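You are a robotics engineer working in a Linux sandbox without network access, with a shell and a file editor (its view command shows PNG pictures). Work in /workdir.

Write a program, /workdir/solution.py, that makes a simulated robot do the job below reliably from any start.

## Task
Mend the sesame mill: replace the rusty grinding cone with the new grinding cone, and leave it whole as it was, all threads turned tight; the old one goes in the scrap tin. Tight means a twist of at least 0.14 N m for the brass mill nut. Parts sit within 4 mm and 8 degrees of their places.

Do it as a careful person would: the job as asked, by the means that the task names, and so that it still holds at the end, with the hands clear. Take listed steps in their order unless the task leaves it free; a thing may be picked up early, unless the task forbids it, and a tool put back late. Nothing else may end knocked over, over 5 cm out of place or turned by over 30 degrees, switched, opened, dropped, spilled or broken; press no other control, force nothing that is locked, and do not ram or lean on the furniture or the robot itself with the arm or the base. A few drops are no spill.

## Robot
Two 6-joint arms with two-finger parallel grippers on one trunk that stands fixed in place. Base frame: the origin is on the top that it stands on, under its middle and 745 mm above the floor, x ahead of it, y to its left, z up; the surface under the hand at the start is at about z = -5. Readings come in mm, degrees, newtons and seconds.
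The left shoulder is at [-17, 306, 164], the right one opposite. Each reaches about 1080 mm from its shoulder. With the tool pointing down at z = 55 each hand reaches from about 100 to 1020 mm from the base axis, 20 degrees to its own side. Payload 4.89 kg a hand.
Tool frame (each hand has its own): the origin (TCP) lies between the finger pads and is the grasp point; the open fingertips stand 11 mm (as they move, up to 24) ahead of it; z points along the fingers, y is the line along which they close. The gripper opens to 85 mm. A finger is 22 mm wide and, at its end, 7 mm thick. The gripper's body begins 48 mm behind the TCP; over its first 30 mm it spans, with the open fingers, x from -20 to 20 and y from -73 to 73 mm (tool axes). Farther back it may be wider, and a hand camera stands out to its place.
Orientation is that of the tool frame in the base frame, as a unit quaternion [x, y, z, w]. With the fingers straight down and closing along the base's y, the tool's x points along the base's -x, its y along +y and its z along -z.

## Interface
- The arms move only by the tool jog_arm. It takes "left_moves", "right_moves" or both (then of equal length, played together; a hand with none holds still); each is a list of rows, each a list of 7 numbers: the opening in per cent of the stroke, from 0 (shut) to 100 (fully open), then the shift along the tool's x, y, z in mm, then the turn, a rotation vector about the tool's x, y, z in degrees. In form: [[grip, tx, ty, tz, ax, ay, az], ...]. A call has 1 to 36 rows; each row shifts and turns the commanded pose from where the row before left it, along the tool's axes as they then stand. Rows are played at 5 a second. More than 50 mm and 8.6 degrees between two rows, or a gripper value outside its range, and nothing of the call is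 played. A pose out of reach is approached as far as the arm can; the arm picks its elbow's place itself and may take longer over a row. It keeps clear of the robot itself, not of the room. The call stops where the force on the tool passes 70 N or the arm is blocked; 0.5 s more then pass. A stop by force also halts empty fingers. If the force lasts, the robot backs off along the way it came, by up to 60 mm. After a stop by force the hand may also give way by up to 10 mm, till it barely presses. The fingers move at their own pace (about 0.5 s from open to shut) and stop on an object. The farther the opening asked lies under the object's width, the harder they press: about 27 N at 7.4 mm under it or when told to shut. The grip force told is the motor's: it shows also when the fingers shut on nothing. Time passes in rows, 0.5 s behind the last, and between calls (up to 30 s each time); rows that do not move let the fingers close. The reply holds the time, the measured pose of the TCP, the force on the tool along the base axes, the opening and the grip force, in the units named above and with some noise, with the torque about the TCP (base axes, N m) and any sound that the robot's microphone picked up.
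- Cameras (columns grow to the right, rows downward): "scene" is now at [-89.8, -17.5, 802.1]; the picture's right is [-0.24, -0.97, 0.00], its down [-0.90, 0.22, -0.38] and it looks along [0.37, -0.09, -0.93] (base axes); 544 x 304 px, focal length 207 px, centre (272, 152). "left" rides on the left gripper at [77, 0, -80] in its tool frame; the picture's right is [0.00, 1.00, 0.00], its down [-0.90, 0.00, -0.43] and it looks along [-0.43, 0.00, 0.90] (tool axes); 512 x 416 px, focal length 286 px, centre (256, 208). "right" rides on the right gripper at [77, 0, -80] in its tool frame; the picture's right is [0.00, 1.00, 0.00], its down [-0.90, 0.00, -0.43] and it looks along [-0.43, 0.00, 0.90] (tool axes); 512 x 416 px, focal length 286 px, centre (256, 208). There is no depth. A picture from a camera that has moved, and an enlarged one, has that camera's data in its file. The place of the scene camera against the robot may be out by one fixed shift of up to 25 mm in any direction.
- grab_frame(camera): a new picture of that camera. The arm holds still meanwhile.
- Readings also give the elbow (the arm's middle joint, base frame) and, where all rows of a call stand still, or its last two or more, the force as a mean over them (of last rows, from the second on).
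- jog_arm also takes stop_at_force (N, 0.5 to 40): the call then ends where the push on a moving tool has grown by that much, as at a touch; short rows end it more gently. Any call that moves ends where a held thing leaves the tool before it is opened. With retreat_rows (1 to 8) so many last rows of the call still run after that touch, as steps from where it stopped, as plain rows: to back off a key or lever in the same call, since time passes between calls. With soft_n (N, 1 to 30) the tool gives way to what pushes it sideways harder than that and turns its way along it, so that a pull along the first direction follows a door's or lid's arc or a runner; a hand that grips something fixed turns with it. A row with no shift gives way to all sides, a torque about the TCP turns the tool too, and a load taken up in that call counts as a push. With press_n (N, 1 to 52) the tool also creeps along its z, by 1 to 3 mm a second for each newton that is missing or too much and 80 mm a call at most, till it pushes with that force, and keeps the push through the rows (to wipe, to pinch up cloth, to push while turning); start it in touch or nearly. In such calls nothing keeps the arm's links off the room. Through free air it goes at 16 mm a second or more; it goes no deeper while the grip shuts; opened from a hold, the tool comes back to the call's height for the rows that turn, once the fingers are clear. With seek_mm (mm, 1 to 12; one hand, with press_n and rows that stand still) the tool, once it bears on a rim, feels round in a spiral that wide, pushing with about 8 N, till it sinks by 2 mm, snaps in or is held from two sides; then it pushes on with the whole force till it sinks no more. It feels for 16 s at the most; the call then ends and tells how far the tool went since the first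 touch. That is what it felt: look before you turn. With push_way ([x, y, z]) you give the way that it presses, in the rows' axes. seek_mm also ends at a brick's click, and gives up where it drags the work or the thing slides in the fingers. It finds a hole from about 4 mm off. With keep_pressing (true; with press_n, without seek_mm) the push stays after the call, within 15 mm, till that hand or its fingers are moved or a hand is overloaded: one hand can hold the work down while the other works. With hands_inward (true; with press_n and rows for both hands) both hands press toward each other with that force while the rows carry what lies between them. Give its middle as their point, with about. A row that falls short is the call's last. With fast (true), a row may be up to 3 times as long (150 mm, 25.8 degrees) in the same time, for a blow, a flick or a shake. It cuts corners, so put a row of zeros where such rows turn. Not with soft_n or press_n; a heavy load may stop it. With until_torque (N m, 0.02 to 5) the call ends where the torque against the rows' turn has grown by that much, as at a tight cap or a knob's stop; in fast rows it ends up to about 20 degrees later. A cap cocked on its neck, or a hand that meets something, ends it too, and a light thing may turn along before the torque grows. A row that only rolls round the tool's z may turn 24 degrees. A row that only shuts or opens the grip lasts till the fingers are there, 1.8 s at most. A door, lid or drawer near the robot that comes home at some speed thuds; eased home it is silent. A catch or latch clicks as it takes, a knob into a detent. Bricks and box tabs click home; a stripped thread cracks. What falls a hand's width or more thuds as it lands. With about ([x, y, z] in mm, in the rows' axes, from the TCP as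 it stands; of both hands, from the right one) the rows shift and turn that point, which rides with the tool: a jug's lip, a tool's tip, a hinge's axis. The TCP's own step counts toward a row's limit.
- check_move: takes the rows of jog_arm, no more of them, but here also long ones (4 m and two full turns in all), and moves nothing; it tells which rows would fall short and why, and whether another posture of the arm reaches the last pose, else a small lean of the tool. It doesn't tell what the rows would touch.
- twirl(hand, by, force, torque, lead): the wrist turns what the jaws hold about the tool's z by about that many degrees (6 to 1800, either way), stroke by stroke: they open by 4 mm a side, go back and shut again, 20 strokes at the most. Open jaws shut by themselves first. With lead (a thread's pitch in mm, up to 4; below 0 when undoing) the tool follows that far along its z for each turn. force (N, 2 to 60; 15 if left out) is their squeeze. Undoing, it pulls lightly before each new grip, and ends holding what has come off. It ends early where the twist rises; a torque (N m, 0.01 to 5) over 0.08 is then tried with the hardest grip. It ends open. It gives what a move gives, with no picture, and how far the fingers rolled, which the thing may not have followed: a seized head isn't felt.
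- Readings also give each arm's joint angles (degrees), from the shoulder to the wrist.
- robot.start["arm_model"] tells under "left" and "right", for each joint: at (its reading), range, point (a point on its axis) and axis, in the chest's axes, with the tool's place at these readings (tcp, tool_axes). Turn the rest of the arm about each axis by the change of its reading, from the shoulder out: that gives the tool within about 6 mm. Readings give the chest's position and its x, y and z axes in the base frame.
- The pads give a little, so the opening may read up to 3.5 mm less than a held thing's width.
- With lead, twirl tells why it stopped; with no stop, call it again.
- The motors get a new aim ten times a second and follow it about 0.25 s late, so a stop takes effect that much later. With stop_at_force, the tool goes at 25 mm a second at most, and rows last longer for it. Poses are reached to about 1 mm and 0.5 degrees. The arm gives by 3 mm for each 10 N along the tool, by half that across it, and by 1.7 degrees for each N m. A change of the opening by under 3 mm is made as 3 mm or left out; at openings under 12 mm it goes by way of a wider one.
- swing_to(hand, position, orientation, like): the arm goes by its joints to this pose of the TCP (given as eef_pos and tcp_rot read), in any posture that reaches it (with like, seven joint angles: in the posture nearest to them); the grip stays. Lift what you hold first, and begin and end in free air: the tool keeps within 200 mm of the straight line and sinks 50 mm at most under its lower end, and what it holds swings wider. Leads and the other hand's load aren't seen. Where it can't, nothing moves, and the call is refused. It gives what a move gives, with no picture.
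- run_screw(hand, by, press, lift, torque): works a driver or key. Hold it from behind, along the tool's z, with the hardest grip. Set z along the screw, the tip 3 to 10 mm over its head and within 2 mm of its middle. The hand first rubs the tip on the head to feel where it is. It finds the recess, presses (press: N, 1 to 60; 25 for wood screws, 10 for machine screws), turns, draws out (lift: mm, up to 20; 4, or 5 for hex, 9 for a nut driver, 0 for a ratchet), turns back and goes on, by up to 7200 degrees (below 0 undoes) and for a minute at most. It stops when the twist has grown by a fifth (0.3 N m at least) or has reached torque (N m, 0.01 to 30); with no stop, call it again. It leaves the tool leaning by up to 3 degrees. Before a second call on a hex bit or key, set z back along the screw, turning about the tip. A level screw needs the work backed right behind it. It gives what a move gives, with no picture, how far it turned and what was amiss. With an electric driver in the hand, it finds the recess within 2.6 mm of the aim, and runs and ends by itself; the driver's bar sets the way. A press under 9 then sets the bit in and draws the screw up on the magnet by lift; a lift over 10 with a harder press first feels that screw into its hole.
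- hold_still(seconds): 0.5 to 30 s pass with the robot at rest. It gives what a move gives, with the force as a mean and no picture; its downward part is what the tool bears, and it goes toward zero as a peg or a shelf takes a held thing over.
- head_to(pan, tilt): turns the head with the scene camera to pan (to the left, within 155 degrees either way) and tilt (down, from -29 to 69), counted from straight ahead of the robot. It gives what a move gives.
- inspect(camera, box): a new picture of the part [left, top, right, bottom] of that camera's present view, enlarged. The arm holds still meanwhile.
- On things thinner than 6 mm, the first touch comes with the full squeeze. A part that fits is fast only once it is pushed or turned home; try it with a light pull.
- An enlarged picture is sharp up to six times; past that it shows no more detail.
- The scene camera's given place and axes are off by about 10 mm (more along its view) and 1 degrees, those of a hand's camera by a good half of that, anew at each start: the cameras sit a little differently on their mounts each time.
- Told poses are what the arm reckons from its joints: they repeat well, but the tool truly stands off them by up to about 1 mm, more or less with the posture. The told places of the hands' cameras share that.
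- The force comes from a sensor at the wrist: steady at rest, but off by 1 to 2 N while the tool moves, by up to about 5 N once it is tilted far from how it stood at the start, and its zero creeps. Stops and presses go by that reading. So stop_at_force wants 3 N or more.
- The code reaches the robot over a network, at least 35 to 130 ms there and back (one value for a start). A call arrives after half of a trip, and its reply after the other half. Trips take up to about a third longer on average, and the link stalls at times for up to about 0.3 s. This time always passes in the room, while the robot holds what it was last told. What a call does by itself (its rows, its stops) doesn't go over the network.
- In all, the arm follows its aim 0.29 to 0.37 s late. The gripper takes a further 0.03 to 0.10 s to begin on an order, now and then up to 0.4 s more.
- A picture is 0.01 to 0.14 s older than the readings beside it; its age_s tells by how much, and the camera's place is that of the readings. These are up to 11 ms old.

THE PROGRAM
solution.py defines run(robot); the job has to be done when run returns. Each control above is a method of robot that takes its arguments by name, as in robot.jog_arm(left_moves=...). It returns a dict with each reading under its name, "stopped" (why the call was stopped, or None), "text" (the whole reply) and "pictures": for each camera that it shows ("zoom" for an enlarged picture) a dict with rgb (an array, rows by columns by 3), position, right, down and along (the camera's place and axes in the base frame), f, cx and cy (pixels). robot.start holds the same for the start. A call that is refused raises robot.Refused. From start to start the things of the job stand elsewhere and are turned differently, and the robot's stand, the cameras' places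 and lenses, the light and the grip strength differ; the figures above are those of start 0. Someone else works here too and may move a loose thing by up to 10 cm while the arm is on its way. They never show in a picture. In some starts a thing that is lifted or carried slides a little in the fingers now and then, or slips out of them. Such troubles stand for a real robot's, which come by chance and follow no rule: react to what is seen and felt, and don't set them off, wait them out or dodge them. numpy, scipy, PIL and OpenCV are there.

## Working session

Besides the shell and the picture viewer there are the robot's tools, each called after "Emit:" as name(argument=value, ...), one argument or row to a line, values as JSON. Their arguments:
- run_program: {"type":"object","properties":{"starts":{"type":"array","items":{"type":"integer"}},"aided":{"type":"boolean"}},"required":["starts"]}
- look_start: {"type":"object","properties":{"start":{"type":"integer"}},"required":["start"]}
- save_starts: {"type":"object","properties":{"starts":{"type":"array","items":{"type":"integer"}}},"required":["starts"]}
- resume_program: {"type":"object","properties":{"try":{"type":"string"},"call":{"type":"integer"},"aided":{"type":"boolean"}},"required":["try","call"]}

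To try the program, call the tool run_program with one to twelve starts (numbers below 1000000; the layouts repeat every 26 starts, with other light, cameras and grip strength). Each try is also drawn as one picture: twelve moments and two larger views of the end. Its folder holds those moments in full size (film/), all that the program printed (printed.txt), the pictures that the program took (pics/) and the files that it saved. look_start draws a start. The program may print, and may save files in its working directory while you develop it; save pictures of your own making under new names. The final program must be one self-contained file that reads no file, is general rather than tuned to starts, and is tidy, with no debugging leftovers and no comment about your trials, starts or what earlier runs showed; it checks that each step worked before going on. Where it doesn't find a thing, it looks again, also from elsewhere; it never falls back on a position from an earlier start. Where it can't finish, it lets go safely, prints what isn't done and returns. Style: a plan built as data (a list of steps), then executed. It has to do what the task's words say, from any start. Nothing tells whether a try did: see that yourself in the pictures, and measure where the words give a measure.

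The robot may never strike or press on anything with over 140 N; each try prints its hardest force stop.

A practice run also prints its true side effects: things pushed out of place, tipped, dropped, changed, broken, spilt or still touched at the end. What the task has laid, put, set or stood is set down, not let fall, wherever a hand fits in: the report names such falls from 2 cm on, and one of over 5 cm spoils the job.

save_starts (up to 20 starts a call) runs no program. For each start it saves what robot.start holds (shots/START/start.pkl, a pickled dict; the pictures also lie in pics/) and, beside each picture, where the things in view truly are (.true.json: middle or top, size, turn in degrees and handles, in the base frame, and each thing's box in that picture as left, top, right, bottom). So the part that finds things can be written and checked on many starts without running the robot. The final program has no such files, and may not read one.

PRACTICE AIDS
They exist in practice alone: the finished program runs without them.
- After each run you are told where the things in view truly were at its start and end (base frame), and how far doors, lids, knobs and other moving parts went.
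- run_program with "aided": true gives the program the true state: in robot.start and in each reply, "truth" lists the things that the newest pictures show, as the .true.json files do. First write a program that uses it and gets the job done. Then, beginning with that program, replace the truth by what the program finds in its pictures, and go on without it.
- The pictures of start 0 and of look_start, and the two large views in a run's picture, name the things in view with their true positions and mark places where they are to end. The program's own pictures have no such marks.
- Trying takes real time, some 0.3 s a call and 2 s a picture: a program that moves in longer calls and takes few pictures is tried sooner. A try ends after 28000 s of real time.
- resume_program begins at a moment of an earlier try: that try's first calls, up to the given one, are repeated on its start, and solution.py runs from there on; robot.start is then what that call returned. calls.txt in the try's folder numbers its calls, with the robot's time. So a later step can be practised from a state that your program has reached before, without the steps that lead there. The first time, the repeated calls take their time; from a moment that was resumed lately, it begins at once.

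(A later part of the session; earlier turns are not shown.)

```bash
cd /workdir && cat src/h_steps.py
```

```text
from g_look import *

# ---------------------------------------------------------------- where parts go

MOST_LEAN = 66.0


class Place:
    """Where a part may go: goals gives its poses there, recheck one anew from close by, and holds tells if it is there."""

    @staticmethod
    def entry(part):
        """How far the part slides on to something before it rests."""
        return 0.0

    @staticmethod
    def shun(bench, goal):
        """Notes that a goal has failed, if there are others."""


class Aside(Place):
    """Bare table near the mill."""

    name, most_slant, count, choice = 'on the table', 20, 6, 60

    @classmethod
    def goals(cls, bench, part):
        """Poses at spots well apart from each other, with room for the part to reach out along x; handiest first."""
        ground, arm = bench.ground, bench.arm
        edge = signed_distance(~ground.bare)
        gap = np.min([thing.distance(ground.points + 15 * UP) for thing in bench.standing(but=[part])], axis=0)
        room = np.where((edge > 20) & (gap > 30), np.minimum(edge + 20, gap), -np.inf)
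        spots = ground.points[::3, ::3][room[::3, ::3] > 0]
        spots = spots[norm(spots - bench.mill.pose[:3, 3]) < 550]
        if not len(spots):
            raise Setback(f'there is no room on the table for the {part.name}')
        cost = (norm(spots - bench.mill.pose[:3, 3]) + abs(norm(spots - arm.shoulder) - EASY_REACH) / 3
                + 2 * np.maximum(beyond(ground.outline, spots) + 180, 0)
                + sum(3 * np.maximum(330 - norm((spots - side.shoulder)[:, :2]), 0) for side in (arm, bench.idle)))
        for height in (25, 25 + HOVER):
            stances = np.c_[spots + (part.kind.waist + height) * UP, np.zeros((len(spots), 3))]
            gaps, costs = crowding(bench, arm, stances, bench.obstacles(arm, [part]), load=False)
            cost += 200 * costs + 1000 * (gaps < 0)
        options = []
        length = np.linspace(0, cls.extent(part.kind.shape) - 15, 5)
        for yaw in range(0, 360, 30):
            least = ground.look_up(room, spots[:, None] + np.outer(length, turn(z=yaw)[:3, 0])).min(1)
            totals = cost + 6 * np.maximum(100 - least, 0)
            for _ in range(cls.count):
                best = spots[totals.argmin()]
                options.append((totals.min(), shift(*best) @ turn(z=yaw)))
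                totals[norm(spots - best) < 80] = np.inf
        options.sort(key=lambda option: option[0])
        return [pose for total, pose in options if total <= options[0][0] + cls.choice]

    @staticmethod
    def extent(shape):
        return shape.corners[:, 0].max()

    @staticmethod
    def recheck(bench, part, goal):
        ground = bench.ground
        ground.update(bench.picture(bench.arm.camera))
        return goal if ground.look_up(ground.bare, apply(goal, 0.9 * part.kind.shape.points)).mean() > 0.9 else None

    @staticmethod
    def shun(bench, goal):
        bench.ground.bare &= norm(bench.ground.grid - goal[:2, 3]) > 70

    @staticmethod
    def holds(bench, part):
        return not bench.on_mill(part.pose) and tilt_of(part.pose) < 10


class Interim(Aside):
    """Bare table anywhere, for a part that is held aslant; it is laid down if it cannot be stood up that way."""

    most_slant, count, choice = 180, 24, 700

    @staticmethod
    def extent(shape):
        return shape.corners.max()


class InTin(Place):
    """The floor of the scrap tin."""

    name, most_slant = 'in the scrap tin', 50

    @staticmethod
    def goals(bench, part):
        return [bench.tin.pose @ shift(x, y, TIN_FLOOR) @ turn(z=yaw)
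                for x, y, yaw in product((-12, 12), (-5, 5), range(0, 360, 30))]

    @staticmethod
    def recheck(bench, part, goal):
        return follow_up(bench, bench.tin, goal)

    @staticmethod
    def holds(bench, part):
        return bench.in_tin(part.middle)


class OnMill(Place):
    """The part's seat on the spindle."""

    name, most_slant = 'on the mill', 12

    @staticmethod
    def goals(bench, part):
        seat = bench.seat(part) @ shift(z=NUT_TRAVEL if part is bench.nut else 0)
        return [seat @ turn(z=yaw) for yaw in range(0, 360, part.kind.symmetry)]

    @staticmethod
    def recheck(bench, part, goal):
        arm, cone = bench.arm, bench.new_cone
        goal = goal if blinded(bench) else follow_up(bench, bench.mill, goal)
        if goal is not None and part is bench.crank:
            if not blinded(bench):
                arm.glide(arm.aim @ shift(-30, 30, -10), rest=1)
                poses = [cone.pose @ turn(z=yaw) for yaw in cone.kind.yaws]
                bench.note(cone, measure(bench, arm.camera, cone, poses, 4)[0])
            square = inv(goal) @ cone.pose @ shift(z=100)
            goal = goal @ shift(*square[:2, 3]) @ turn(z=wrap(yaw_of(square), 90))
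        return goal

    @staticmethod
    def entry(part):
        return part.kind.entry

    @staticmethod
    def holds(bench, part):
        offset = inv(bench.seat(part)) @ part.pose
        return (norm(offset[:2, 3]) < 3 and -3 < offset[2, 3] < 3 + (NUT_TRAVEL if part is bench.nut else 0)
                and tilt_of(offset) < 7.5 and (part is not bench.crank or abs(yaw_of(offset)) < 4))


def follow_up(bench, thing, goal):
    """The goal as it has moved with the thing that it belongs to, or None if that has gone far."""
    local = inv(thing.pose) @ goal
    return thing.pose @ local if has_stayed(bench, thing) else None


# ---------------------------------------------------------------- handling

HOVER = 80.0
CLEAR = 45.0
GUARD = 10.0
EMPTY = 10.0
HEAVY = 15.0
NUDGE = 60.0
Bite = namedtuple('Bite', 'x z play cost')
BITES = [Bite(0, 12, 14, 0), Bite(0, 18, 7, 4), Bite(-8, 18, 7, 5), Bite(8, 18, 7, 5)]
Grasp = namedtuple('Grasp', 'tool width opening cost')


def keep_hold(bench):
    """Checks that the fingers still have the part: not nothing, nor the spindle with the mill hanging from it."""
    arm, part = bench.arm, bench.held
    part.pose = arm.pose @ bench.hold
    if arm.width < EMPTY or arm.reading('force')[2] < -HEAVY:
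        bench.held = None
        part.lose()
        raise Setback(f'the {part.name} has slipped out of the fingers')


def blinded(bench):
    """Tells whether the held part stands too close before the hand camera for anything to be measured."""
    return bench.held.distance((bench.arm.pose @ bench.arm.camera.mount)[:3, 3]) < 30


def measure_hold(bench):
    """Looks how the part lies in the fingers, where it may have slid, swung or turned; tells whether that is known."""
    keep_hold(bench)
    if blinded(bench):
        return True
    part, tool = bench.held, bench.arm.pose
    pivot = tool @ shift(z=16)
    swung = [pivot @ turn(y=swing) @ inv(pivot) @ part.pose for swing in (0, -4, 4, -8, 8, -14, 14, -20, 20)]
    spins = [0] if part is bench.crank else [0, -22.5, 22.5] + [45] * int(slant(bench.hold) < 45)
    slid = [shift(z=-slide) @ pose @ turn(z=spin) for slide, pose, spin in product(range(0, 41, 5), swung[:3], spins)]
    best = None, SEEN
    for poses in (swung, slid):
        if best[1] < 0.55:
            view = bench.close_up(bench.arm.camera, part, poses[:3] if poses is swung else poses, 10)
            best = max(best, match(view, part.kind.shape, poses, 8, (5, 1, 5, 0.5, 5, 1), tool), key=lambda fit: fit[1])
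    if best[0] is not None:
        bench.hold, part.pose = inv(bench.arm.pose) @ best[0], best[0]
    return best[0] is not None


def slant(grasp):
    """The angle between the tool and the axis of the part that it holds."""
    return 180 - tilt_of(grasp)


def righted(kind, grasp):
    """How a part in this grasp is set down, lest the hand come too low: upright, lying along x, or overturned."""
    square = turn(z=np.degrees(np.arctan2(*grasp[:2, 1])))
    lying = [turn(y=tilt_of(kind.rests[1][0])) @ turn(z=yaw) @ square for yaw in (0, 180)]
    attitude = min(UPRIGHT, *lying, kind.rests[-1][0], key=lambda option: max(slant(option @ grasp), MOST_LEAN))
    return shift(z=-kind.lowest(attitude)) @ attitude


def grasps(kind, pose, bites=BITES):
    """Ways to take a part, as deep as what it lies on and is to rest on allows; tool is a pose in the part's frame.

    A bite tells where on the pads the part's waist is, and by how much the fingers open wider than that.
    """
    for bite, (rank, waist) in product(bites, enumerate(kind.waists)):
        opening, reach = waist.width + bite.play, fingertip(waist.width)
        tips, hand = oblong(11, waist.width / 2 + 7, reach), hand_balls(opening)
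        swings = sorted({wrap(way * angle) for angle in waist.slants for way in (1, -1)}, key=abs)
        for swing, yaw in product(swings, waist.sides):
            tool = shift(waist.x, 0, waist.z) @ turn(z=yaw) @ turn(y=180 + swing) @ shift(-bite.x, 0, -bite.z)
            if abs((pose @ tool)[2, 1]) > 0.38:
                continue
            rests = [shift(z=-kind.lowest(pose)) @ pose, righted(kind, tool)]
            for rest in rests:
                tool = shift(*rest[2, :3] * max(0, 2.5 - apply(rest @ tool, tips)[:, 2].min())) @ tool
            centres, (x, _, z) = apply(tool, hand[:, :3]), apply(inv(tool), (waist.x, 0, waist.z))
            gaps = np.minimum(apply(rests[1], centres)[:, 2], kind.distance(centres)) - hand[:, 3]
            if gaps.min() > -2 and abs(x) < 11 and z < reach - 2 and all(slant(rest @ tool) < MOST_LEAN for rest in rests):
                yield Grasp(tool, waist.width, opening, bite.cost + 3 * rank ** 2)


def first_stop(bench, grasp, place):
    """A part that is held more aslant than its place calls for is set on the table, to be taken anew."""
    reaching = place is OnMill and far_off(bench.arm, bench.mill.middle)
    return place if slant(grasp) <= (MOST_LEAN if reaching else place.most_slant) else Interim


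def can_hoist(arm, part, tool):
    """Tells whether the arm is long enough to lift the part straight up from that pose."""
    return arm.postures(arm.stance(shift(z=CLEAR + 15 + part.kind.entry) @ tool)[None])[2][0] > -1.5


def rate_visits(bench, part, tools, start=None):
    """For each pose of the tool at a part, the cost of being there and of backing straight off."""
    return sum(rate(bench, bench.arm, [tool @ shift(z=-back) for tool in tools], [part], start) for back in (0, HOVER))


def rate_carry(bench, part, grasp, goals):
    """The cost of taking a part with this grasp, and of setting it down at the best of the goals."""
    tool, rest = part.pose @ grasp, righted(part.kind, grasp)
    astride_spindle = bench.on_mill(part.pose) and tool[:2, 2] @ (apply(tool, 15 * UP) - bench.mill.middle)[:2] > 3
    cost = np.inf if astride_spindle else rate_visits(bench, part, [tool])[0]
    if cost < np.inf:
        ends = [goal @ rest @ grasp for goal in goals]
        costs = rate_visits(bench, part, ends, tool)
        cost += costs.min() if all(can_hoist(bench.arm, part, pose) for pose in (tool, ends[costs.argmin()])) else np.inf
    leaning = (slant(grasp) > 1) + (slant(tool) / 45) ** 2 + (slant(rest @ grasp) / 55) ** 2
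    cost += 10 * sum(apart(tool, balk) < 15 and abs(np.diag(inv(tool) @ balk)).min() > 0.975 for balk in part.balks)
    return cost + leaning + 10 * abs(tool[2, 1]) + tilt_of(rest) / 4


def choose_grasp(bench, part, place):
    """The grasp that leaves the hand most room, both where it takes the part and where it sets it down."""
    arm, kind = bench.arm, part.kind
    options, costs = list(grasps(kind, part.pose)), []
    goals = lru_cache(lambda stop: stop.goals(bench, part))
    detour = 1 + rate_visits(bench, part, all_round(arm, apply(goals(place)[0], (0, 0, kind.waist + 25)))).min()
    for grasp in options:
        arm.opening, stop = grasp.opening, first_stop(bench, grasp.tool, place)
        cost = grasp.cost + (stop is not place) * min(detour, 50)
        if cost < min(costs, default=np.inf):
            cost += rate_carry(bench, part, grasp.tool, goals(stop))
        costs.append(cost)
    return cheapest(options, costs, f'take the {part.name}')


def choose_goal(bench, part, stop, place):
    """The goal at a stop with most room for the hand, now and when it takes the part on to its place."""
    goals, rest = stop.goals(bench, part), righted(part.kind, inv(bench.hold))
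    costs = rate_visits(bench, part, [goal @ rest @ inv(bench.hold) for goal in goals])
    if stop is Interim:
        later, ends = np.full(len(goals), 50), place.goals(bench, part)
        for grasp, *_ in grasps(part.kind, rest, BITES[:1]):
            after, straight = righted(part.kind, grasp), slant(grasp) < 1
            if straight or tilt_of(after) < tilt_of(rest) - 45:
                onward = rate_visits(bench, part, [goal @ after @ grasp for goal in (ends if straight else goals)])
                retaking = rate_visits(bench, part, [goal @ rest @ grasp for goal in goals])
                later = np.minimum(later, retaking + min(*onward, 25))
        costs += later + np.linspace(0, 5, len(goals))
    return cheapest(goals, costs, f'set the {part.name} down')


def nudges(bench, part):
    """Ways to push one of a low part's waists, clear of all else: the fingertips' start and end, and the waist's end."""
    points, floor = apply(part.pose, part.kind.shape.points), bench.floor(part.middle)
    if points[:, 2].max() > floor + 60:
        return
    for (x, z), way in product({waist[:2] for waist in part.kind.waists}, ring(1, 0, 16)):
        waist = np.r_[apply(part.pose, (x, 0, z))[:2], floor + 9]
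        swept, ahead = np.vstack([points + share * NUDGE * way for share in (0.3, 0.65, 1)]), waist + (NUDGE + 20) * way
        free = min(obstacle.distance(swept).min() for obstacle in (MAST, *bench.standing(but=[part]))) > -2
        if free and beyond(bench.ground.outline, ahead) < -40 and bench.in_tin(ahead) == bench.in_tin(waist):
            lane = (points - waist)[abs((points - waist) @ np.cross(UP, way)) < 15]
            behind = waist + (lane @ way).min() * way
            yield behind - 22 * way, behind + (NUDGE - 10) * way, waist + NUDGE * way


def nudge(bench, part):
    """Pushes a part that has fallen into a corner along the table with shut fingers, to where there is more room."""
    arm, options, costs = bench.arm, [], []
    arm.opening = 0.0
    wrists = lathe(*product((20, 45), range(-135, 136, 45)), sides=8)
    for start, end, waist in nudges(bench, part):
        tools = [facing(arm, start, fingertip(0), wrist) for wrist in wrists]
        ends = [shift(*end - start) @ tool for tool in tools]
        hemmed_in = np.minimum(rate_visits(bench, part, all_round(arm, waist + 20 * UP)), 30).mean()
        options += zip(tools, ends)
        costs += list(rate_visits(bench, None, tools) + rate_visits(bench, part, ends) + hemmed_in)
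    tool, end = cheapest(options, costs, f'take the {part.name}')
    travel(bench, tool @ shift(z=-HOVER), [tool, end])
    arm.jog([tool, end], stop_at_force=6)
    if apart(arm.pose, end) > NUDGE:
        arm.snags.append(arm.stance(tool))
    part.lose()
    arm.glide(arm.aim @ shift(z=-HOVER))


def reach_for(bench, part, place):
    """Finds a part, measures it from close by and brings the open fingers round it; gives the grasp."""
    arm, measured = bench.arm, False
    for _ in range(6):
        if part.pose is None:
            find(bench, part)
        try:
            grasp = choose_grasp(bench, part, place)
        except Cramped:
            if not bench.cramped:
                raise
            nudge(bench, part)
            measured = False
            continue
        tool, arm.opening = part.pose @ grasp.tool, grasp.opening
        threaded = part is bench.nut and bench.on_spindle(part.pose)
        tool, *strokes = Wrench(bench).poses() if threaded else [tool]
        try:
            travel(bench, tool @ shift(z=-HOVER), [tool, *strokes])
        except Cramped:
            part.balks.append(tool)
            raise
        if measured or bench.wedged(part):
            touched = arm.glide(tool, stop_at_force=GUARD)
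            if apart(arm.pose, tool) > (2 if touched else 5):
                part.balks.append(tool)
                raise Setback(f'the fingers did not get round the {part.name}')
            return grasp
        before = part.middle
        measured = confirm(bench, part) and norm(part.middle - before) < 15
    raise Cramped(f'the {part.name} could not be measured')


def take(bench, part, place):
    arm = bench.arm
    grasp = reach_for(bench, part, place)
    mounted = bench.on_mill(part.pose)
    if part is bench.nut and bench.on_spindle(part.pose):
        unscrew(bench)
    bench.hold = inv(arm.pose) @ part.pose
    bench.hold[1, 3] = inv(grasp.tool)[1, 3]
    arm.grip(0)
    if not (EMPTY if bench.wedged(part) else grasp.width - 4) < arm.width < grasp.width + 2.5:
        part.balks.append(arm.aim)
        raise Setback(f'the fingers did not close on the {part.name} as they should')
    bench.held, part.balks = part, []
    if mounted and norm((part.pose - bench.mill.pose)[:2, 3]) > 10:
        arm.glide(arm.aim @ shift(z=-60), stop_at_force=6)
        keep_hold(bench)
    clear = bench.ground.level + CLEAR + mounted * SPINDLE_TOP
    arm.glide(shift(z=clear - part.kind.lowest(part.pose)) @ arm.aim, 60)
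    keep_hold(bench)


def lower(bench, tool, entry):
    """Lowers the held part towards the tool's pose, giving way to side forces; tells whether it bears on something."""
    arm = bench.arm
    if arm.glide(shift(z=entry + 4) @ tool, stop_at_force=GUARD):
        return True
    arm.settle(shift(z=entry + 4) @ tool, 0.3 if entry else 1.5)
    free = arm.feel()[0]
    heights = [*np.linspace(entry - 4, 3, int(entry / 25) + 2)] if entry > 10 else []
    for height in heights + [-1.5, *range(-3, -8 if entry else -20, -2)]:
        for _ in range(4):
            goal = shift(z=height) @ tool
            stopped = arm.glide(goal, 25 if apart(arm.aim, goal) > 12 else 8, stop_at_force=GUARD)
            push = arm.feel()[0] - free
            keep_hold(bench)
            if entry and norm(push[:2]) > max(2.5, push[2]):
                tool = shift(*0.15 * push[:2]) @ tool
            elif push[2] > 2:
                return True
            if not stopped:
                break
        else:
            return True
    return False


def let_go(bench):
    arm, part = bench.arm, bench.held
    part.pose = arm.pose @ bench.hold
    arm.grip(arm.width + 16)
    bench.held = None
    arm.glide(arm.aim @ shift(z=-HOVER))


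def put(bench, part, place):
    """Sets the held part in its place, or on the table if it cannot be seen how it lies in the fingers."""
    arm, stop = bench.arm, place
    for _ in range(8):
        stop = first_stop(bench, bench.hold, stop if measure_hold(bench) else Aside)
        entry, rest = stop.entry(part), righted(part.kind, inv(bench.hold))
        goal = choose_goal(bench, part, stop, place)
        above = shift(z=CLEAR + (bench.ground.level + SPINDLE_TOP - goal[2, 3] if entry else 0))
        tool = goal @ rest @ inv(bench.hold)
        try:
            travel(bench, above @ tool, [tool, tool @ shift(z=-HOVER)])
        except Cramped:
            stop.shun(bench, goal)
            raise
        goal = stop.recheck(bench, part, goal) if measure_hold(bench) or issubclass(stop, Aside) else None
        if goal is None:
            continue
        planned, tool = tool, goal @ rest @ inv(bench.hold)
        if apart(planned @ shift(z=-HAND_LENGTH), tool @ shift(z=-HAND_LENGTH)) > 30:
            continue
        arm.glide(above @ tool)
        bears = lower(bench, tool, entry)
        if entry and abs((arm.pose - tool)[2, 3] - entry) < 3:
            arm.jog([arm.aim] * 10, press_n=6, seek_mm=3, push_way=(-arm.aim[2, :3]).tolist())
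        height = (arm.pose - tool)[2, 3]
        if height > 2.5 and measure_hold(bench):
            height = (part.pose - goal @ rest)[2, 3]
        if bears and abs(height) < (2.5 if entry else 40):
            if entry and part is bench.crank:
                hub = shift(*goal[:3, 3])
                arm.glide(hub @ turn(z=yaw_of(inv(goal) @ bench.mill.pose)) @ inv(hub) @ arm.aim, rest=1)
            return let_go(bench)
        stop.shun(bench, goal)
        arm.glide(above @ goal @ rest @ inv(bench.hold), 60)
    raise Setback(f'the {part.name} would not go {stop.name}')


def move_part(bench, name, place):
    part = bench.things[name]
    for _ in range(6):
        if bench.held is not part:
            take(bench, part, place)
        put(bench, part, place)
        if not confirm(bench, part):
            find(bench, part)
        if place.holds(bench, part):
            return
    raise Cramped(f'the {name} is not yet as it should be {place.name}')


def ensure(bench, name, place):
    """Looks whether a part is in its place, and brings it there if it is not."""
    part = bench.things[name]
    if bench.held is not part and (part.pose is None or not (hover(bench, part.middle) and confirm(bench, part, 25))):
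        find(bench, part)
    if bench.held is part or not place.holds(bench, part):
        move_part(bench, name, place)


# ---------------------------------------------------------------- the nut's thread

PITCH = 1.25
TIGHT = 0.16
FIRM = 0.18


class Wrench:
    """The hand at the nut. It turns about the spindle by swing either way: far if upright, a little if reaching out."""

    def __init__(self, bench):
        self.arm, self.nut = bench.arm, bench.nut
        self.axis, self.swing = shift(z=7), 155.0
        if far_off(self.arm, self.nut.middle):
            self.axis, self.swing = self.axis @ turn(y=-REACHING_OUT) @ turn(z=9 * self.arm.side), 20.0

    @property
    def angle(self):
        return self.arm.stance(self.arm.aim @ self.axis)[5]

    def pose(self, angle):
        return facing(self.arm, self.nut.pose[:3, 3] + 21.5 * UP, 0, (0, 0, angle)) @ inv(self.axis)

    def poses(self):
        """The pose that is turned most like the hand now, and then those all along a stroke."""
        return [self.pose(angle) for angle in np.clip([self.angle, *range(-150, 151, 30)], -self.swing, self.swing)]

    def strokes(self, turns):
        return range(round(180 * turns / self.swing))

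    def feel(self):
        """The pull along the spindle and the twist about it."""
        force, moment = self.arm.feel()
        return -force[2], (moment + np.cross((self.arm.aim - self.arm.aim @ self.axis)[:3, 3], force) / 1000)[2]

    def wind_back(self, angle, squeeze):
        """Opens, turns to that angle and takes the nut again; gives pull and twist as felt while open."""
        self.arm.grip(NUT.width + 11)
        self.arm.roll(angle - self.angle, axis=self.axis)
        self.arm.settle(self.pose(angle), 0.6)
        unloaded = self.feel()
        self.arm.grip(squeeze)
        return unloaded

    def drive(self, angle, pace=22.0, **options):
        return self.arm.roll(angle, pace, PITCH, self.axis, **options)


def nut_rise(bench):
    return (bench.nut.pose - bench.seat(bench.nut))[2, 3]


def note_rise(bench, rise):
    bench.nut.pose = bench.seat(bench.nut) @ shift(z=np.clip(rise, 0, NUT_TRAVEL))


def comes_off(arm, unloaded):
    for _ in range(2):
        arm.glide(shift(z=2) @ arm.aim, rest=3)
        if -arm.reading('force')[2] - unloaded > 2.5:
            return False
    return True


def unscrew(bench):
    """Turns the nut back, stroke by stroke, till a light pull lifts it."""
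    arm, wrench = bench.arm, Wrench(bench)
    note_rise(bench, nut_rise(bench))
    for _ in wrench.strokes(turns=10):
        pull, _ = wrench.wind_back(wrench.swing, 0 if nut_rise(bench) < 1 else NUT.width - 4.5)
        hold = inv(arm.pose) @ bench.nut.pose
        if abs(arm.width - NUT.width) > 4 or wrench.drive(-2 * wrench.swing):
            raise Setback('the nut could not be turned')
        note_rise(bench, nut_rise(bench) + PITCH * wrench.swing / 180)
        if comes_off(arm, pull):
            bench.nut.pose = arm.pose @ hold
            return
    raise Setback('the nut does not come off its thread')


def move_nut(bench, place):
    """Moves the nut. Should it have fallen into the hopper, the crank is taken off to get at it."""
    nut, crank = bench.nut, bench.crank
    if nut.pose is None:
        find(bench, nut)
    if bench.held is not nut and bench.wedged(nut):
        ensure(bench, 'crank', Aside)
        nut.lose()
    if place is OnMill and (crank.pose is None or not OnMill.holds(bench, crank)):
        ensure(bench, 'nut', Aside)
        move_part(bench, 'crank', OnMill)
    move_part(bench, 'nut', place)


def snug(wrench, unloaded):
    """Turns on in small steps till the twist, as a mean of three, is firm or the pads slide; gives the most reached."""
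    felt, most = [], 0.0
    while most < FIRM and len(felt) < 24 and sum(felt[-3:]) / 3 > most - 0.025 and wrench.angle < wrench.swing:
        wrench.drive(2.5)
        felt.append(wrench.feel()[1] - unloaded)
        most = max(most, sum(felt[-3:]) / 3)
    return most


def tighten(bench):
    """Runs the nut down, slowly near its seat, and turns it on till the wrist measures a tight twist."""
    arm, nut = bench.arm, bench.nut
    reach_for(bench, nut, OnMill)
    note_rise(bench, nut_rise(bench))
    wrench, twist = Wrench(bench), 0.0
    for _ in wrench.strokes(turns=12):
        near = nut_rise(bench) < 2.0
        _, unloaded = wrench.wind_back(-wrench.swing, 0 if near else NUT.width - 4.5)
        stopped = wrench.drive(1.9 * wrench.swing, 6 if near else 22, until_torque=0.1)
        note_rise(bench, nut_rise(bench) - PITCH * (wrench.angle + wrench.swing) / 360)
        if stopped or wrench.feel()[1] - unloaded > 0.07:
            twist = snug(wrench, unloaded)
        if twist >= TIGHT:
            break
    arm.grip(NUT.width + 16)
    arm.glide(arm.aim @ shift(z=-HOVER))
    if twist < TIGHT or not confirm(bench, nut) or apart(nut.pose, bench.seat(nut)) > 2.5:
        raise Setback('the nut is not tight on its seat')
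    print(f'The nut is tight: {twist:.2f} N m.')


# ---------------------------------------------------------------- the plan

def recover(bench):
    """After a setback: doubts parts that may have shifted, frees the fingers of what they do not carry, and backs away."""
    arm = bench.arm
    for part in bench.standing(but=[bench.mill]):
        if (part.balks or bench.on_mill(part.pose)) and not bench.on_spindle(part.pose):
            part.lose()
    if bench.held:
        with suppress(Setback):
            keep_hold(bench)
    if not bench.held and arm.opening < arm.width - 2:
        while arm.feel()[0][2] < -HEAVY / 2 and arm.aim[2, 3] > bench.ground.level + HOPPER_TOP:
            arm.glide(shift(z=-3) @ arm.aim)
        arm.grip(arm.width + 16)
    if bench.held and bench.on_mill(bench.held.pose):
        arm.glide(shift(z=2 * HOVER) @ arm.aim, stop_at_force=HEAVY)
    elif arm.aim[2, 3] < 260:
        arm.glide(shift(z=HOVER) @ arm.aim, 60)


def withdraw(bench):
    arm = bench.arm
    travel(bench, shift(z=max(380 - arm.aim[2, 3], 0)) @ arm.aim)


def give_up(bench):
    """Sets down what the hand holds: on bare table if there is a way, else gently on what is right under it."""
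    arm, part = bench.arm, bench.held
    with suppress(Setback):
        recover(bench)
        if bench.held:
            put(bench, part, Aside)
    if bench.held:
        keep_hold(bench)
        arm.glide(shift(z=bench.ground.level - part.kind.lowest(part.pose)) @ arm.aim, 15, stop_at_force=4)
        let_go(bench)


PLAN = [
    ('find the mill and the scrap tin', survey),
    ('measure the mill', take_bearings),
    ('have the new cone standing ready', ensure, 'new cone', Aside),
    ('unscrew the nut and lay it aside', move_nut, Aside),
    ('lift off the crank and lay it aside', move_part, 'crank', Aside),
    ('put the rusty cone in the scrap tin', move_part, 'rusty cone', InTin),
    ('fit the new cone', move_part, 'new cone', OnMill),
    ('fit the crank', move_part, 'crank', OnMill),
    ('set the nut on the spindle', move_nut, OnMill),
    ('turn the nut tight', tighten),
    ('see that the rusty cone is still in the scrap tin', ensure, 'rusty cone', InTin),
    ('take the hand away', withdraw),
]
ATTEMPTS = 10


def attempt(bench, action, *arguments):
    bench.cramped = []
    for failures in range(ATTEMPTS):
        try:
            if failures:
                recover(bench)
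            pick_arm(bench)
            action(bench, *arguments)
            return True
        except Setback as setback:
            print(f'Setback: {setback}.')
            bench.cramped += [bench.arm] * isinstance(setback, Cramped)
    return False


def run(robot):
    bench = Bench(robot)
    for number, (title, *step) in enumerate(PLAN):
        if not attempt(bench, *step):
            attempt(bench, give_up)
            print('Not done: ' + '; '.join(left[0] for left in PLAN[number:]) + '.')
            return
        print(f'Done: {title}.')
```

```bash
cd /workdir && cat src/d_arm.py src/e_world.py
```

```text
from c_view import *

# ---------------------------------------------------------------- the robot

UPPER_ARM, FOREARM, WRIST_ASIDE, WRIST_AHEAD, HAND_LENGTH = 425.0, 392.0, 134.0, 100.0, 242.0
ROLL_LIMIT = 165.0
STROKE = 85.0
UP = np.array([0.0, 0.0, 1.0])
MAST = Shape(screens=[lathe((56, -10), (56, 90), sides=12), block((-120, 62), (-32, 32), (60, 130)),
                      np.vstack([ring(24, 120, 8, x=-15), ring(26, 740, 8, x=-140)])])


class Setback(Exception):
    """Something did not go as meant; the step may be tried again."""


class Cramped(Setback):
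    """The arm at work lacks room; the other one may have more."""


class Link:
    """The robot's controls and its newest readings."""

    def __init__(self, robot):
        self.robot, self.readings = robot, dict(robot.start)

    def call(self, control, **arguments):
        try:
            reply = getattr(self.robot, control)(**arguments)
        except self.robot.Refused as refusal:
            raise Setback(f'{control} was refused: {refusal}') from refusal
        self.readings.update(reply)
        return reply


def fingertip(opening):
    return np.sqrt(57.5 ** 2 - (opening / 2 - 5.5) ** 2) - 32.5


def finger_shape(opening):
    half, tip = opening / 2, fingertip(opening)
    return Shape(screens=[block((-x, x), (side * half, side * y), zs) for side in (1, -1) for x, y, zs in (
        (12, half + 8, (tip - 40, tip)), (12, half + 20, (tip - 40, tip - 4)), (18, 75, (-70, tip - 30)))])


def hand_balls(opening):
    """Rows of (x, y, z, radius) in the tool frame that fill fingers, gripper, camera and last wrist link."""
    half, tip = opening / 2, fingertip(opening)
    finger = [(x, half + 3.5, z, 4.5) for x in (-7.5, 7.5) for z in (tip - 4, tip - 12)]
    finger += [(x, half + 6, tip - 22, 7.5) for x in (-4, 4)]
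    finger += [(0, half + 17, tip - 53, 17), (0, half / 2 + 36, -52, 20)]
    body = [(0, 0, -75, 30), (0, 0, -110, 42), (0, 0, -150, 44), (0, 0, -195, 46), (0, 0, -250, 52),
            (81, 0, -103, 35), (48, 0, -125, 26)]
    return np.array(finger + [(x, -y, z, radius) for x, y, z, radius in finger] + body)


def between(start, end, share):
    pose = start @ turn(*share * rotvec(inv(start) @ end))
    pose[:3, 3] += share * (end - start)[:3, 3]
    return pose


def divided(start, end, length, angle):
    count = int(max(apart(start, end) / length, norm(rotvec(inv(start) @ end)) / angle)) + 1
    return [between(start, end, (k + 1) / count) for k in range(count)]


class Arm:
    """One arm. A stance is the TCP's x, y, z and the wrist's pitch, lean and roll; snags are stances where it stuck."""

    def __init__(self, link, name):
        self.link, self.name, self.side = link, name, 1 if name == 'right' else -1
        self.shoulder = np.add(link.readings['chest position'], link.readings['arm_model'][name]['point'][0])
        self.camera = Camera(name, link.readings['pictures'][name], lambda: self.pose)
        self.aim, self.opening, self.snags = self.pose, min(self.width, STROKE), []

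    def reading(self, name):
        return np.array(self.link.readings[f'{self.name}_{name}'], float)

    @property
    def width(self):
        return float(self.reading('grip_width'))

    @property
    def pose(self):
        pose = shift(*self.reading('eef_pos'))
        pose[:3, :3] = Rotation.from_quat(self.reading('tcp_rot')).as_matrix()
        return pose

    def plane(self, points, aside):
        """Forward and inward axes of the arm when the points lie that far beside its plane."""
        x, y = np.moveaxis(points[..., :2] - self.shoulder[:2], -1, 0)
        heading = np.arctan2(y, x) - self.side * np.arcsin(np.clip(aside / np.hypot(x, y), -1, 1))
        forward = np.stack([np.cos(heading), np.sin(heading), 0 * heading], -1)
        return forward, self.side * np.cross(UP, forward)

    def stance(self, pose):
        x, y, z, place = pose[:3].T
        forward, inward = self.plane(place - HAND_LENGTH * z, WRIST_ASIDE)
        pitch = np.arctan2(-z @ forward, -z[2])
        ahead = np.cos(pitch) * forward - np.sin(pitch) * UP
        return np.r_[place, np.degrees([pitch, np.arcsin(z @ inward), np.arctan2(ahead @ y, -ahead @ x)])]

    def postures(self, stances):
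        """For each stance: the tool's pose, balls that fill the links, and the degrees left to any joint's end."""
        place, (pitch, lean, roll) = stances[:, :3], np.radians(stances[:, 3:].T[..., None])
        forward, inward = self.plane(place, WRIST_ASIDE + HAND_LENGTH * np.sin(lean[:, 0]))
        ahead = np.cos(pitch) * forward - np.sin(pitch) * UP
        z = np.sin(lean) * inward - np.cos(lean) * (np.sin(pitch) * forward + np.cos(pitch) * UP)
        x = -np.cos(roll) * ahead - np.sin(roll) * np.cross(z, ahead)
        tools = np.tile(np.eye(4), (len(stances), 1, 1))
        tools[:, :3] = np.stack([x, np.cross(z, x), z, place], -1)
        wrist = place - HAND_LENGTH * z - WRIST_AHEAD * ahead - WRIST_ASIDE * inward - self.shoulder
        span = np.maximum(norm(wrist), 1.0)
        bend = np.arccos(np.clip((span ** 2 - UPPER_ARM ** 2 - FOREARM ** 2) / (2 * UPPER_ARM * FOREARM), -1, 1))
        raised = (np.arctan2((wrist * forward).sum(1), wrist[:, 2])
                  - np.arctan2(FOREARM * np.sin(bend), UPPER_ARM + FOREARM * np.cos(bend)))
        elbow = UPPER_ARM * (np.sin(raised)[:, None] * forward + np.cos(raised)[:, None] * UP)
        links = [(0 * elbow - 110 * UP, 76), (0 * elbow, 68), (80 * inward, 61), (150 * inward, 61)]
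        links += [(194 * inward + x * forward + y * UP, 20) for x, y, _ in ring(41, 0, 8) if y < 1]
        links += [(share * elbow + 138 * inward, 58) for share in (0.17, 0.33, 0.5, 0.67, 0.83)]
        links += [(elbow + aside * inward, 68) for aside in (152, 80, 7)]
        links += [(elbow + share * (wrist - elbow) + 7 * inward, 50) for share in (0.2, 0.36, 0.52, 0.68, 0.84)]
        links += [(elbow + 1.025 * (wrist - elbow), 58), (wrist + 65 * inward, 52)]
        links += [(wrist + WRIST_ASIDE * inward + out * ahead, radius) for out, radius in ((-12, 56), (50, 52))]
        balls = np.stack([np.c_[self.shoulder + centres, np.full(len(stances), radius)] for centres, radius in links], 1)
        raised, bend, pitch, lean, roll = np.degrees([raised, bend, pitch[:, 0], lean[:, 0], roll[:, 0]])
        slack = np.min([raised + 90, 160 - bend, bend - 10, raised + bend - pitch + 60, 70 - abs(lean),
                        ROLL_LIMIT - abs(roll), 180 - 100 * abs((wrist * inward).sum(1))], axis=0)
        return tools, balls, slack

    def jog(self, poses, turning=8.5, **options):
        """Goes through the poses, each in one row if a row can be that long; tells whether an asked-for stop came."""
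        while poses:
            poses = [pose for start, end in zip([self.aim, *poses], poses) for pose in divided(start, end, 49, turning)]
            way, poses = [self.aim, *poses[:36]], poses[36:]
            steps = [inv(before) @ after for before, after in zip(way, way[1:])]
            rows = [np.r_[100 * self.opening / STROKE, step[:3, 3], rotvec(step)].round(4).tolist() for step in steps]
            stopped = self.link.call('jog_arm', **{f'{self.name}_moves': rows}, **options)['stopped']
            self.reckon(way[0], way[-1], stopped or 'press_n' in options)
            if stopped and 'asked' not in stopped and 'seek_mm' not in options:
                if 'left the tool' not in stopped:
                    self.snags.append(self.stance(self.pose))
                raise Setback(stopped)
            if stopped:
                return True
        return False

    def reckon(self, start, end, astray):
        """Rows count from the commanded pose, which is not told: blends the pose asked for with the one measured."""
        measured = self.pose
        self.aim = between(end, measured, 1.0 if norm(rotvec(inv(end) @ measured)) > 1.5 else 0.15)
        trust = 1.0 if astray or apart(end, measured) > 3 else 0.25 + min(apart(start, end) / 600, 0.5)
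        self.aim[:3, 3] = between(end, measured, trust)[:3, 3]

    def glide(self, goal, speed=120.0, rest=0, **options):
        """Goes straight to a pose at so many mm a second, then stands still for some rows."""
        return self.jog(divided(self.aim, goal, speed / 5, 6) + [goal] * rest, **options)

    def settle(self, goal, tolerance=0.3):
        for _ in range(6):
            self.glide(goal)
            if norm((self.pose - goal)[:2, 3]) < tolerance:
                return

    def roll(self, angle, pace=22.0, lead=0.0, axis=UPRIGHT, **options):
        """Turns about the z of axis, a frame in the tool's, by pace degrees a row, advancing by lead for each full turn."""
        pace = min(pace, 8) if tilt_of(axis) else pace
        turned = np.linspace(0, angle, int(abs(angle) / pace) + 2)[1:]
        return self.jog([self.aim @ axis @ shift(z=lead * part / 360) @ turn(z=part) @ inv(axis) for part in turned],
                        23, **options)

    def grip(self, opening):
        self.opening = float(np.clip(opening, 0, STROKE))
        self.jog([self.aim] * 2)

    def feel(self):
        """The force and the torque on the tool at rest, along the base axes."""
        self.jog([self.aim] * 3)
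        return self.reading('force'), self.reading('moment')
from d_arm import *

# ---------------------------------------------------------------- what is where

CELL = 5.0
ELBOW_ROOM = 345.0


def signed_distance(mask):
    return CELL * (ndimage.distance_transform_edt(~mask) - ndimage.distance_transform_edt(mask))


def beyond(bounds, points):
    return (points[..., :2] @ bounds[:, :2].T + bounds[:, 2]).max(-1)


class Ground:
    """The table: its level, where it is bare, and how far each place is from large things that are not table.

    Its grid covers the robot's surroundings and those of the spot that the head looks at.
    outline bounds the table as far as it was seen, and walls the room as far as it is known to be free.
    """

    def __init__(self, head, arms):
        self.level, self.outline, self.walls = -5.0, np.zeros((1, 3)), np.array([[0, 0, -500]])
        self.feet = np.vstack([ring(70, 0) + arm.shoulder for arm in arms])
        self.free = np.vstack([np.r_[ring(ELBOW_ROOM, 0) + arm.shoulder, ring(90, 0) + arm.pose[:3, 3]] for arm in arms])
        gaze = apply(head, UP * (self.level - head[2, 3]) / min(head[2, 2], -0.4))[:2].round(-1)
        bounds = zip(np.minimum(gaze - 400, (-300, -850)), np.maximum(gaze + 400, (800, 850)))
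        self.grid = np.stack(np.meshgrid(*(np.arange(*ends, CELL) for ends in bounds), indexing='ij'), -1)
        self.bare, self.viewed = np.zeros((2, *self.grid.shape[:2]), bool)
        self.room = np.full(self.bare.shape, 500.0)

    @property
    def points(self):
        return np.dstack([self.grid, np.full(self.bare.shape, self.level)])

    def look_up(self, layer, points):
        cells = np.clip(np.rint((points[..., :2] - self.grid[0, 0]) / CELL), 0, np.array(layer.shape) - 1).astype(int)
        return layer[cells[..., 0], cells[..., 1]]

    def seen(self, view, margin):
        return view.unscreened(self.points, margin)

    def coloured(self, view):
        return sample(view.hues['table'], view.pixels(self.points)) > 0.3

    def chart(self, view, things):
        """Takes for the table the even areas that reach in between the things and the arms' feet."""
        shade = cv2.GaussianBlur(np.log(sample(view.smooth, view.pixels(self.points)) + 8), (0, 0), 0.8)
        even = np.hypot(*np.gradient(shade, axis=(0, 1))).max(-1) < 0.025
        areas, _ = ndimage.label(ndimage.binary_erosion(even & self.coloured(view) & self.seen(view, -10)))
        standing = np.vstack([self.feet, *(apply(thing.pose, thing.kind.bulk.corners) for thing in things)])
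        amid = beyond(ConvexHull(standing[:, :2]).equations, self.grid) < 0
        self.bare |= ndimage.binary_dilation(np.isin(areas, 1 + np.flatnonzero(np.bincount(areas[amid])[1:] > 15)))
        self.viewed |= self.seen(view, 25)
        known = self.bare | amid
        self.outline = ConvexHull(self.grid[known]).equations
        self.walls = ConvexHull(np.vstack([self.grid[known], self.free[:, :2]])).equations
        nearest = ndimage.distance_transform_edt(~(known | self.viewed), return_indices=True)[1]
        self.room = signed_distance(signed_distance(~known[tuple(nearest)]) < -70) - 55

    def update(self, view):
        self.bare &= ~ndimage.binary_opening(self.seen(view, 15) & ~self.coloured(view))

    def slide(self, offset):
        self.bare, self.room = (ndimage.shift(layer, offset[:2] / CELL, order=0, mode='nearest')
                                for layer in (self.bare, self.room))
        for bounds in (self.outline, self.walls):
            bounds[:, 2] -= bounds[:, :2] @ offset[:2]

    def likelihood(self, spots):
        """How likely a thing is to be met at these spots: most within the table's outline."""
        within = ((spots[..., :2] > self.grid[0, 0]) & (spots[..., :2] < self.grid[-1, -1])).all(-1)
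        return within * (0.25 + 0.75 * ramp(beyond(self.outline, spots), 40, -20))

    def distance(self, points):
        height = points[..., 2] - self.level
        return np.maximum(self.look_up(self.room, points) + 0.3 * height, height - 280)


class Thing:
    """A thing of the job and its pose in the base frame, or None while it is not known; balks are grasps that failed."""

    def __init__(self, name, kind):
        self.name, self.kind, self.pose, self.last_pose, self.balks = name, kind, None, None, []

    def lose(self):
        if self.pose is not None:
            self.pose, self.last_pose = None, self.pose

    @property
    def middle(self):
        return apply(self.pose, self.kind.shape.middle)

    def distance(self, points):
        return self.kind.distance(apply(inv(self.pose), points))


class Bench:
    """All that is known of the robot and the things; arm is the one at work, and held is the part in its hand.

    cramped lists an arm once for each time that it has lacked room in the present step.
    """

    def __init__(self, robot):
        self.link = Link(robot)
        self.arm, self.idle = Arm(self.link, 'right'), Arm(self.link, 'left')
        self.head, self.head_offset = Camera('scene', robot.start['pictures']['scene']), np.zeros(3)
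        self.ground = Ground(self.head.pose, (self.arm, self.idle))
        self.things = {name: Thing(name, kind) for name, kind in KINDS.items()}
        self.mill, self.tin, self.leaflet, self.nut, self.crank, self.rusty_cone, self.new_cone = self.things.values()
        self.parts = self.nut, self.crank, self.rusty_cone, self.new_cone
        self.held, self.hold, self.cramped = None, np.eye(4), []

    def standing(self, but=()):
        return [thing for thing in self.things.values() if thing.pose is not None and thing not in (*but, self.held)]

    def obstacles(self, arm, but=()):
        """What an arm has to go round: the things, and that much of the other arm as cannot make way."""
        other = self.idle if arm is self.arm else self.arm
        column = (np.r_[other.shoulder + z * UP, radius] for z, radius in ((-110, 105), (0, 95), (130, 90), (260, 90)))
        return [*self.standing(but), Balls(*column)]

    def seat(self, part):
        return self.mill.pose @ shift(z=part.kind.seat)

    def on_spindle(self, pose):
        local = inv(self.mill.pose) @ pose
        return norm(local[:2, 3]) < 8 and 70 < local[2, 3] < SPINDLE_TOP and tilt_of(pose) < 10

    def on_mill(self, pose):
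        """Tells whether a part is up on the mill, be it on the spindle or anyhow in the hopper."""
        local = inv(self.mill.pose) @ pose
        return norm(local[:2, 3]) < 100 and 70 < local[2, 3] < SPINDLE_TOP + 15

    def wedged(self, part):
        """Tells whether a part is the nut, fallen in between the cone and the hopper's wall."""
        return part is self.nut and self.on_mill(part.pose) and (part.pose - self.mill.pose)[2, 3] < HOPPER_TOP

    def in_tin(self, point):
        return self.tin.pose is not None and bool((abs(apply(inv(self.tin.pose), point)[:2]) < (70, 55)).all())

    def floor(self, point):
        """The level on which a part would rest there."""
        on_board = (abs(apply(inv(self.mill.pose), point)[:2]) < MILL.shape.size[:2] / 2).all()
        return self.ground.level + (TIN_FLOOR if self.in_tin(point) else BOARD_TOP * on_board)

    def note(self, thing, pose):
        """Takes down a thing's new pose, and tells whether there is one; what sits on or in the thing goes along."""
        if pose is None:
            return False
        if thing in (self.mill, self.tin) and thing.pose is not None:
            if abs(wrap(yaw_of(pose) - yaw_of(thing.pose))) > 90:
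                pose = pose @ turn(z=180)
            for part in self.standing(but=[thing]):
                if self.on_mill(part.pose) if thing is self.mill else self.in_tin(part.middle):
                    part.pose = pose @ inv(thing.pose) @ part.pose
        thing.pose = pose
        return True

    def balls(self, arm, stances, load=True):
        """For each stance, rows of (x, y, z, radius) that fill the links and the hand, and the joints' slack."""
        tools, links, slack = arm.postures(stances)
        holding = arm is self.arm and self.held
        hand = hand_balls(arm.width if holding else arm.opening)
        if holding and load:
            points = self.held.kind.shape.points
            points = apply(self.hold, points[::len(points) // 50])
            hand = np.vstack([hand, np.c_[points, np.full(len(points), 4.0)]])
        centres = np.einsum('nij,kj->nki', tools[:, :3, :3], hand[:, :3]) + tools[:, None, :3, 3]
        return links, np.dstack([centres, np.broadcast_to(hand[:, 3], centres.shape[:2])]), slack

    def body(self, arm):
        return Balls(*self.balls(arm, arm.stance(arm.pose)[None])[:2])

    def screens(self, camera, sought):
        mounted = sought in self.parts and sought.pose is not None and self.on_mill(sought.pose)
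        screens = [(HOPPER_AND_SPINDLE if mounted and thing is self.mill else thing.kind.bulk, thing.pose)
                   for thing in self.standing(but=[sought])]
        for arm in (self.arm, self.idle):
            if camera is arm.camera:
                links = arm.postures(arm.stance(arm.pose)[None])[1]
                screens += [(Balls(links), np.eye(4)), (finger_shape(arm.width), arm.pose)]
            else:
                screens.append((self.body(arm), np.eye(4)))
        if self.held not in (None, sought):
            screens.append((self.held.kind.bulk, self.arm.pose @ self.hold))
        return screens + [(MAST, np.eye(4))]

    def picture(self, camera, sought=None, box=None):
        if box is None:
            picture = self.link.call('grab_frame', camera=camera.name)['pictures'][camera.name]
        else:
            picture = self.link.call('inspect', camera=camera.name, box=[*map(round, box)])['pictures']['zoom']
        if camera is self.head:
            camera.mount = told_pose(picture)
            self.correct_head(0)
        return View(picture, camera, self.screens(camera, sought))

    def correct_head(self, offset):
        self.head_offset += offset
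        self.head.error = inv(self.head.mount) @ shift(*self.head_offset) @ self.head.mount

    def turn_head(self, pan, tilt):
        self.link.call('head_to', pan=float(pan), tilt=float(tilt))
        self.picture(self.head)

    def close_up(self, camera, thing, poses, margin):
        points = np.vstack([apply(pose, thing.kind.shape.corners) for pose in poses])
        return self.picture(camera, thing, camera.box(points, margin))
```

```bash
cd /workdir && cat dev/lg.sh; cat runs/057_start26/printed.txt; tail -45 runs/057_start26/log.txt | cut -c1-220
```

```text
#!/bin/bash
# lg.sh RUN START FROM-regex [lines]
sed -n "/$3/,\$p" /workdir/runs/$(printf %03d $1)_start$2/log.txt | grep -v "^  match\|^  confirm\|^> confirm\| inspect \|choose_grasp" | sed -E "s/measure\((\w+), ([a-z ]+), .*, ([0-9]+)\) =/measure \1 \2 r\3/; s/jog_ //; s/'stop_at_force': 10.0/S/; s/^ +/ /; s/(travel\(\([^)]*\)).*/\1/; s/; the commanded pose.*//; s/, /,/g" | cut -c1-${5:-170} | head -${4:-50}
The nut is tight: 0.39 N m.
calls 624 cpu 59
          TRUE new grinding cone ([169.0, 1455.0, 131.0], 90.0, 0)
          TRUE brass mill nut ([168.0, 1456.0, 190.0], -68.0, 0)
     #609 t1719.3 jog_ l1 g0  [167.6, 1452.1, 209.6] F[2.1, 4.1, 0.3] M[0.1, 0.13, 0.39] w28.4 f40.1 r-8.8  
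          TRUE brass mill nut ([168.0, 1456.0, 190.0], -70.0, 0)
     #610 t1720.6 jog_ l3 g0  [167.6, 1452.1, 209.6] F[1.5, 4.1, 0.1] M[0.11, 0.1, 0.35] w28.4 f39.3 r-8.8  
     #611 t1721.5 jog_ l1 g0  [167.4, 1452.1, 209.6] F[2.7, 3.8, 0.0] M[0.14, 0.14, 0.39] w28.4 f40.1 r-10.7  
          TRUE new grinding cone ([168.0, 1455.0, 131.0], 90.0, 0)
          TRUE brass mill nut ([168.0, 1456.0, 190.0], -72.0, 0)
     #612 t1722.8 jog_ l3 g0  [167.4, 1452.2, 209.6] F[2.4, 3.6, 0.2] M[0.25, 0.11, 0.39] w28.4 f39.9 r-10.9  
          TRUE brass mill nut ([168.0, 1456.0, 190.0], -73.0, 0)
     #613 t1723.8 jog_ l1 g0  [167.3, 1452.2, 209.6] F[3.1, 4.5, 0.1] M[0.19, 0.14, 0.78] w28.8 f39.5 r-12.1  
     #614 t1725.1 jog_ l3 g0  [167.3, 1452.2, 209.6] F[3.2, 3.5, 0.2] M[0.2, 0.16, 0.8] w28.8 f39.7 r-12.1  
     #615 t1726.8 jog_ l2 g54  [167.6, 1452.2, 209.6] F[1.4, -0.7, -0.3] M[0.12, 0.13, 0.15] w46.3 f0.1 r-12.0  
     #616 t1728.3 jog_ l4 g54  [152.3, 1393.9, 263.3] F[1.5, -0.5, 0.2] M[0.06, 0.16, 0.15] w46.3 f0.0 r-14.4  
> confirm(nut)
> find(mill)
> travel((293.12 1258.71 222.22 y-88.6 t138.0))
     #617 t1732.7 jog_ l18 g54  [290.9, 1257.1, 223.3] F[0.6, -1.0, 0.5] M[0.08, 0.07, 0.08] w46.3 f0.1 r7.0  
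     #618 grab_frame {'camera': 'left'} 
     #619 inspect {'camera': 'left', 'box': [144, 21, 512, 321]} 
  match(., [(168.51 1452.67 -0.72 y0.0 t0.0) ..24], 35, [10 ..6]) = [(168.31 1455.28 -0.72 y88.8 t0.0), 0.65]
  measure(left, mill, [(168.51 1452.67 -0.72 y0.0 t0.0) ..24], 35) = [(168.31 1455.28 -0.72 y88.8 t0.0), 0.65]
  spot(left, mill) = (168.31 1455.28 -0.72 y88.8 t0.0)
> travel((153.18 1394.05 263.08 y-104.3 t131.8))
     #620 t1738.7 jog_ l18 g54  [153.1, 1394.8, 262.2] F[1.2, -0.3, 0.7] M[-0.04, 0.15, 0.13] w46.3 f0.0 r-14.0  
     #621 inspect {'camera': 'left', 'box': [206, 145, 292, 214]} 
  match(., [(168.30 1455.28 183.39 y-91.2 t0.0)], 4, [5 ..6]) = [(167.17 1454.19 183.70 y-105.1 t0.0), 0.90]
  measure(left, nut, [(168.30 1455.28 183.39 y-91.2 t0.0)], 4) = [(167.17 1454.19 183.70 y-105.1 t0.0), 0.90]
  confirm(nut) = True
## The nut is tight: 0.39 N m.
## Done: turn the nut tight.
> travel((128.32 1179.11 300.00 y-85.0 t180.0))
     #622 t1742.9 jog_ l14 g54  [127.3, 1179.3, 300.5] F[0.8, -0.2, -0.1] M[0.03, 0.14, 0.0] w46.3 f0.0 r-0.5  
> confirm(rusty cone, 25)
     #623 inspect {'camera': 'left', 'box': [172, 74, 334, 205]} 
  match(., [(128.32 1179.11 3.28 y54.5 t0.0) ..13], 25, [10 ..6]) = [(128.81 1179.72 3.28 y54.0 t0.0), 0.74]
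  match(., [(80.81 1183.56 18.97 y53.3 t72.0) ..96], 25, [10 ..6]) = [(124.36 1161.67 17.91 y35.5 t70.7), 0.15]
  match(., [(79.07 1186.10 31.90 y111.7 t99.5) ..96], 25, [10 ..6]) = [(157.86 1127.05 33.24 y-1.1 t100.9), 0.17]
  measure(left, rusty cone, [(128.32 1179.11 3.28 y54.5 t0.0) ..205], 25) = [(128.81 1179.72 3.28 y54.0 t0.0), 0.74]
  confirm(rusty cone, 25) = True
## Done: see that the rusty cone is still in the scrap tin.
> travel((127.69 1179.23 380.00 y-85.1 t180.0))
     #624 t1747.1 jog_ l3 g54  [127.6, 1178.9, 380.4] F[1.2, 0.0, 0.3] M[-0.01, 0.19, 0.0] w46.3 f0.1 r-0.5  
## Done: take the hand away.
## calls 624 cpu 59
```

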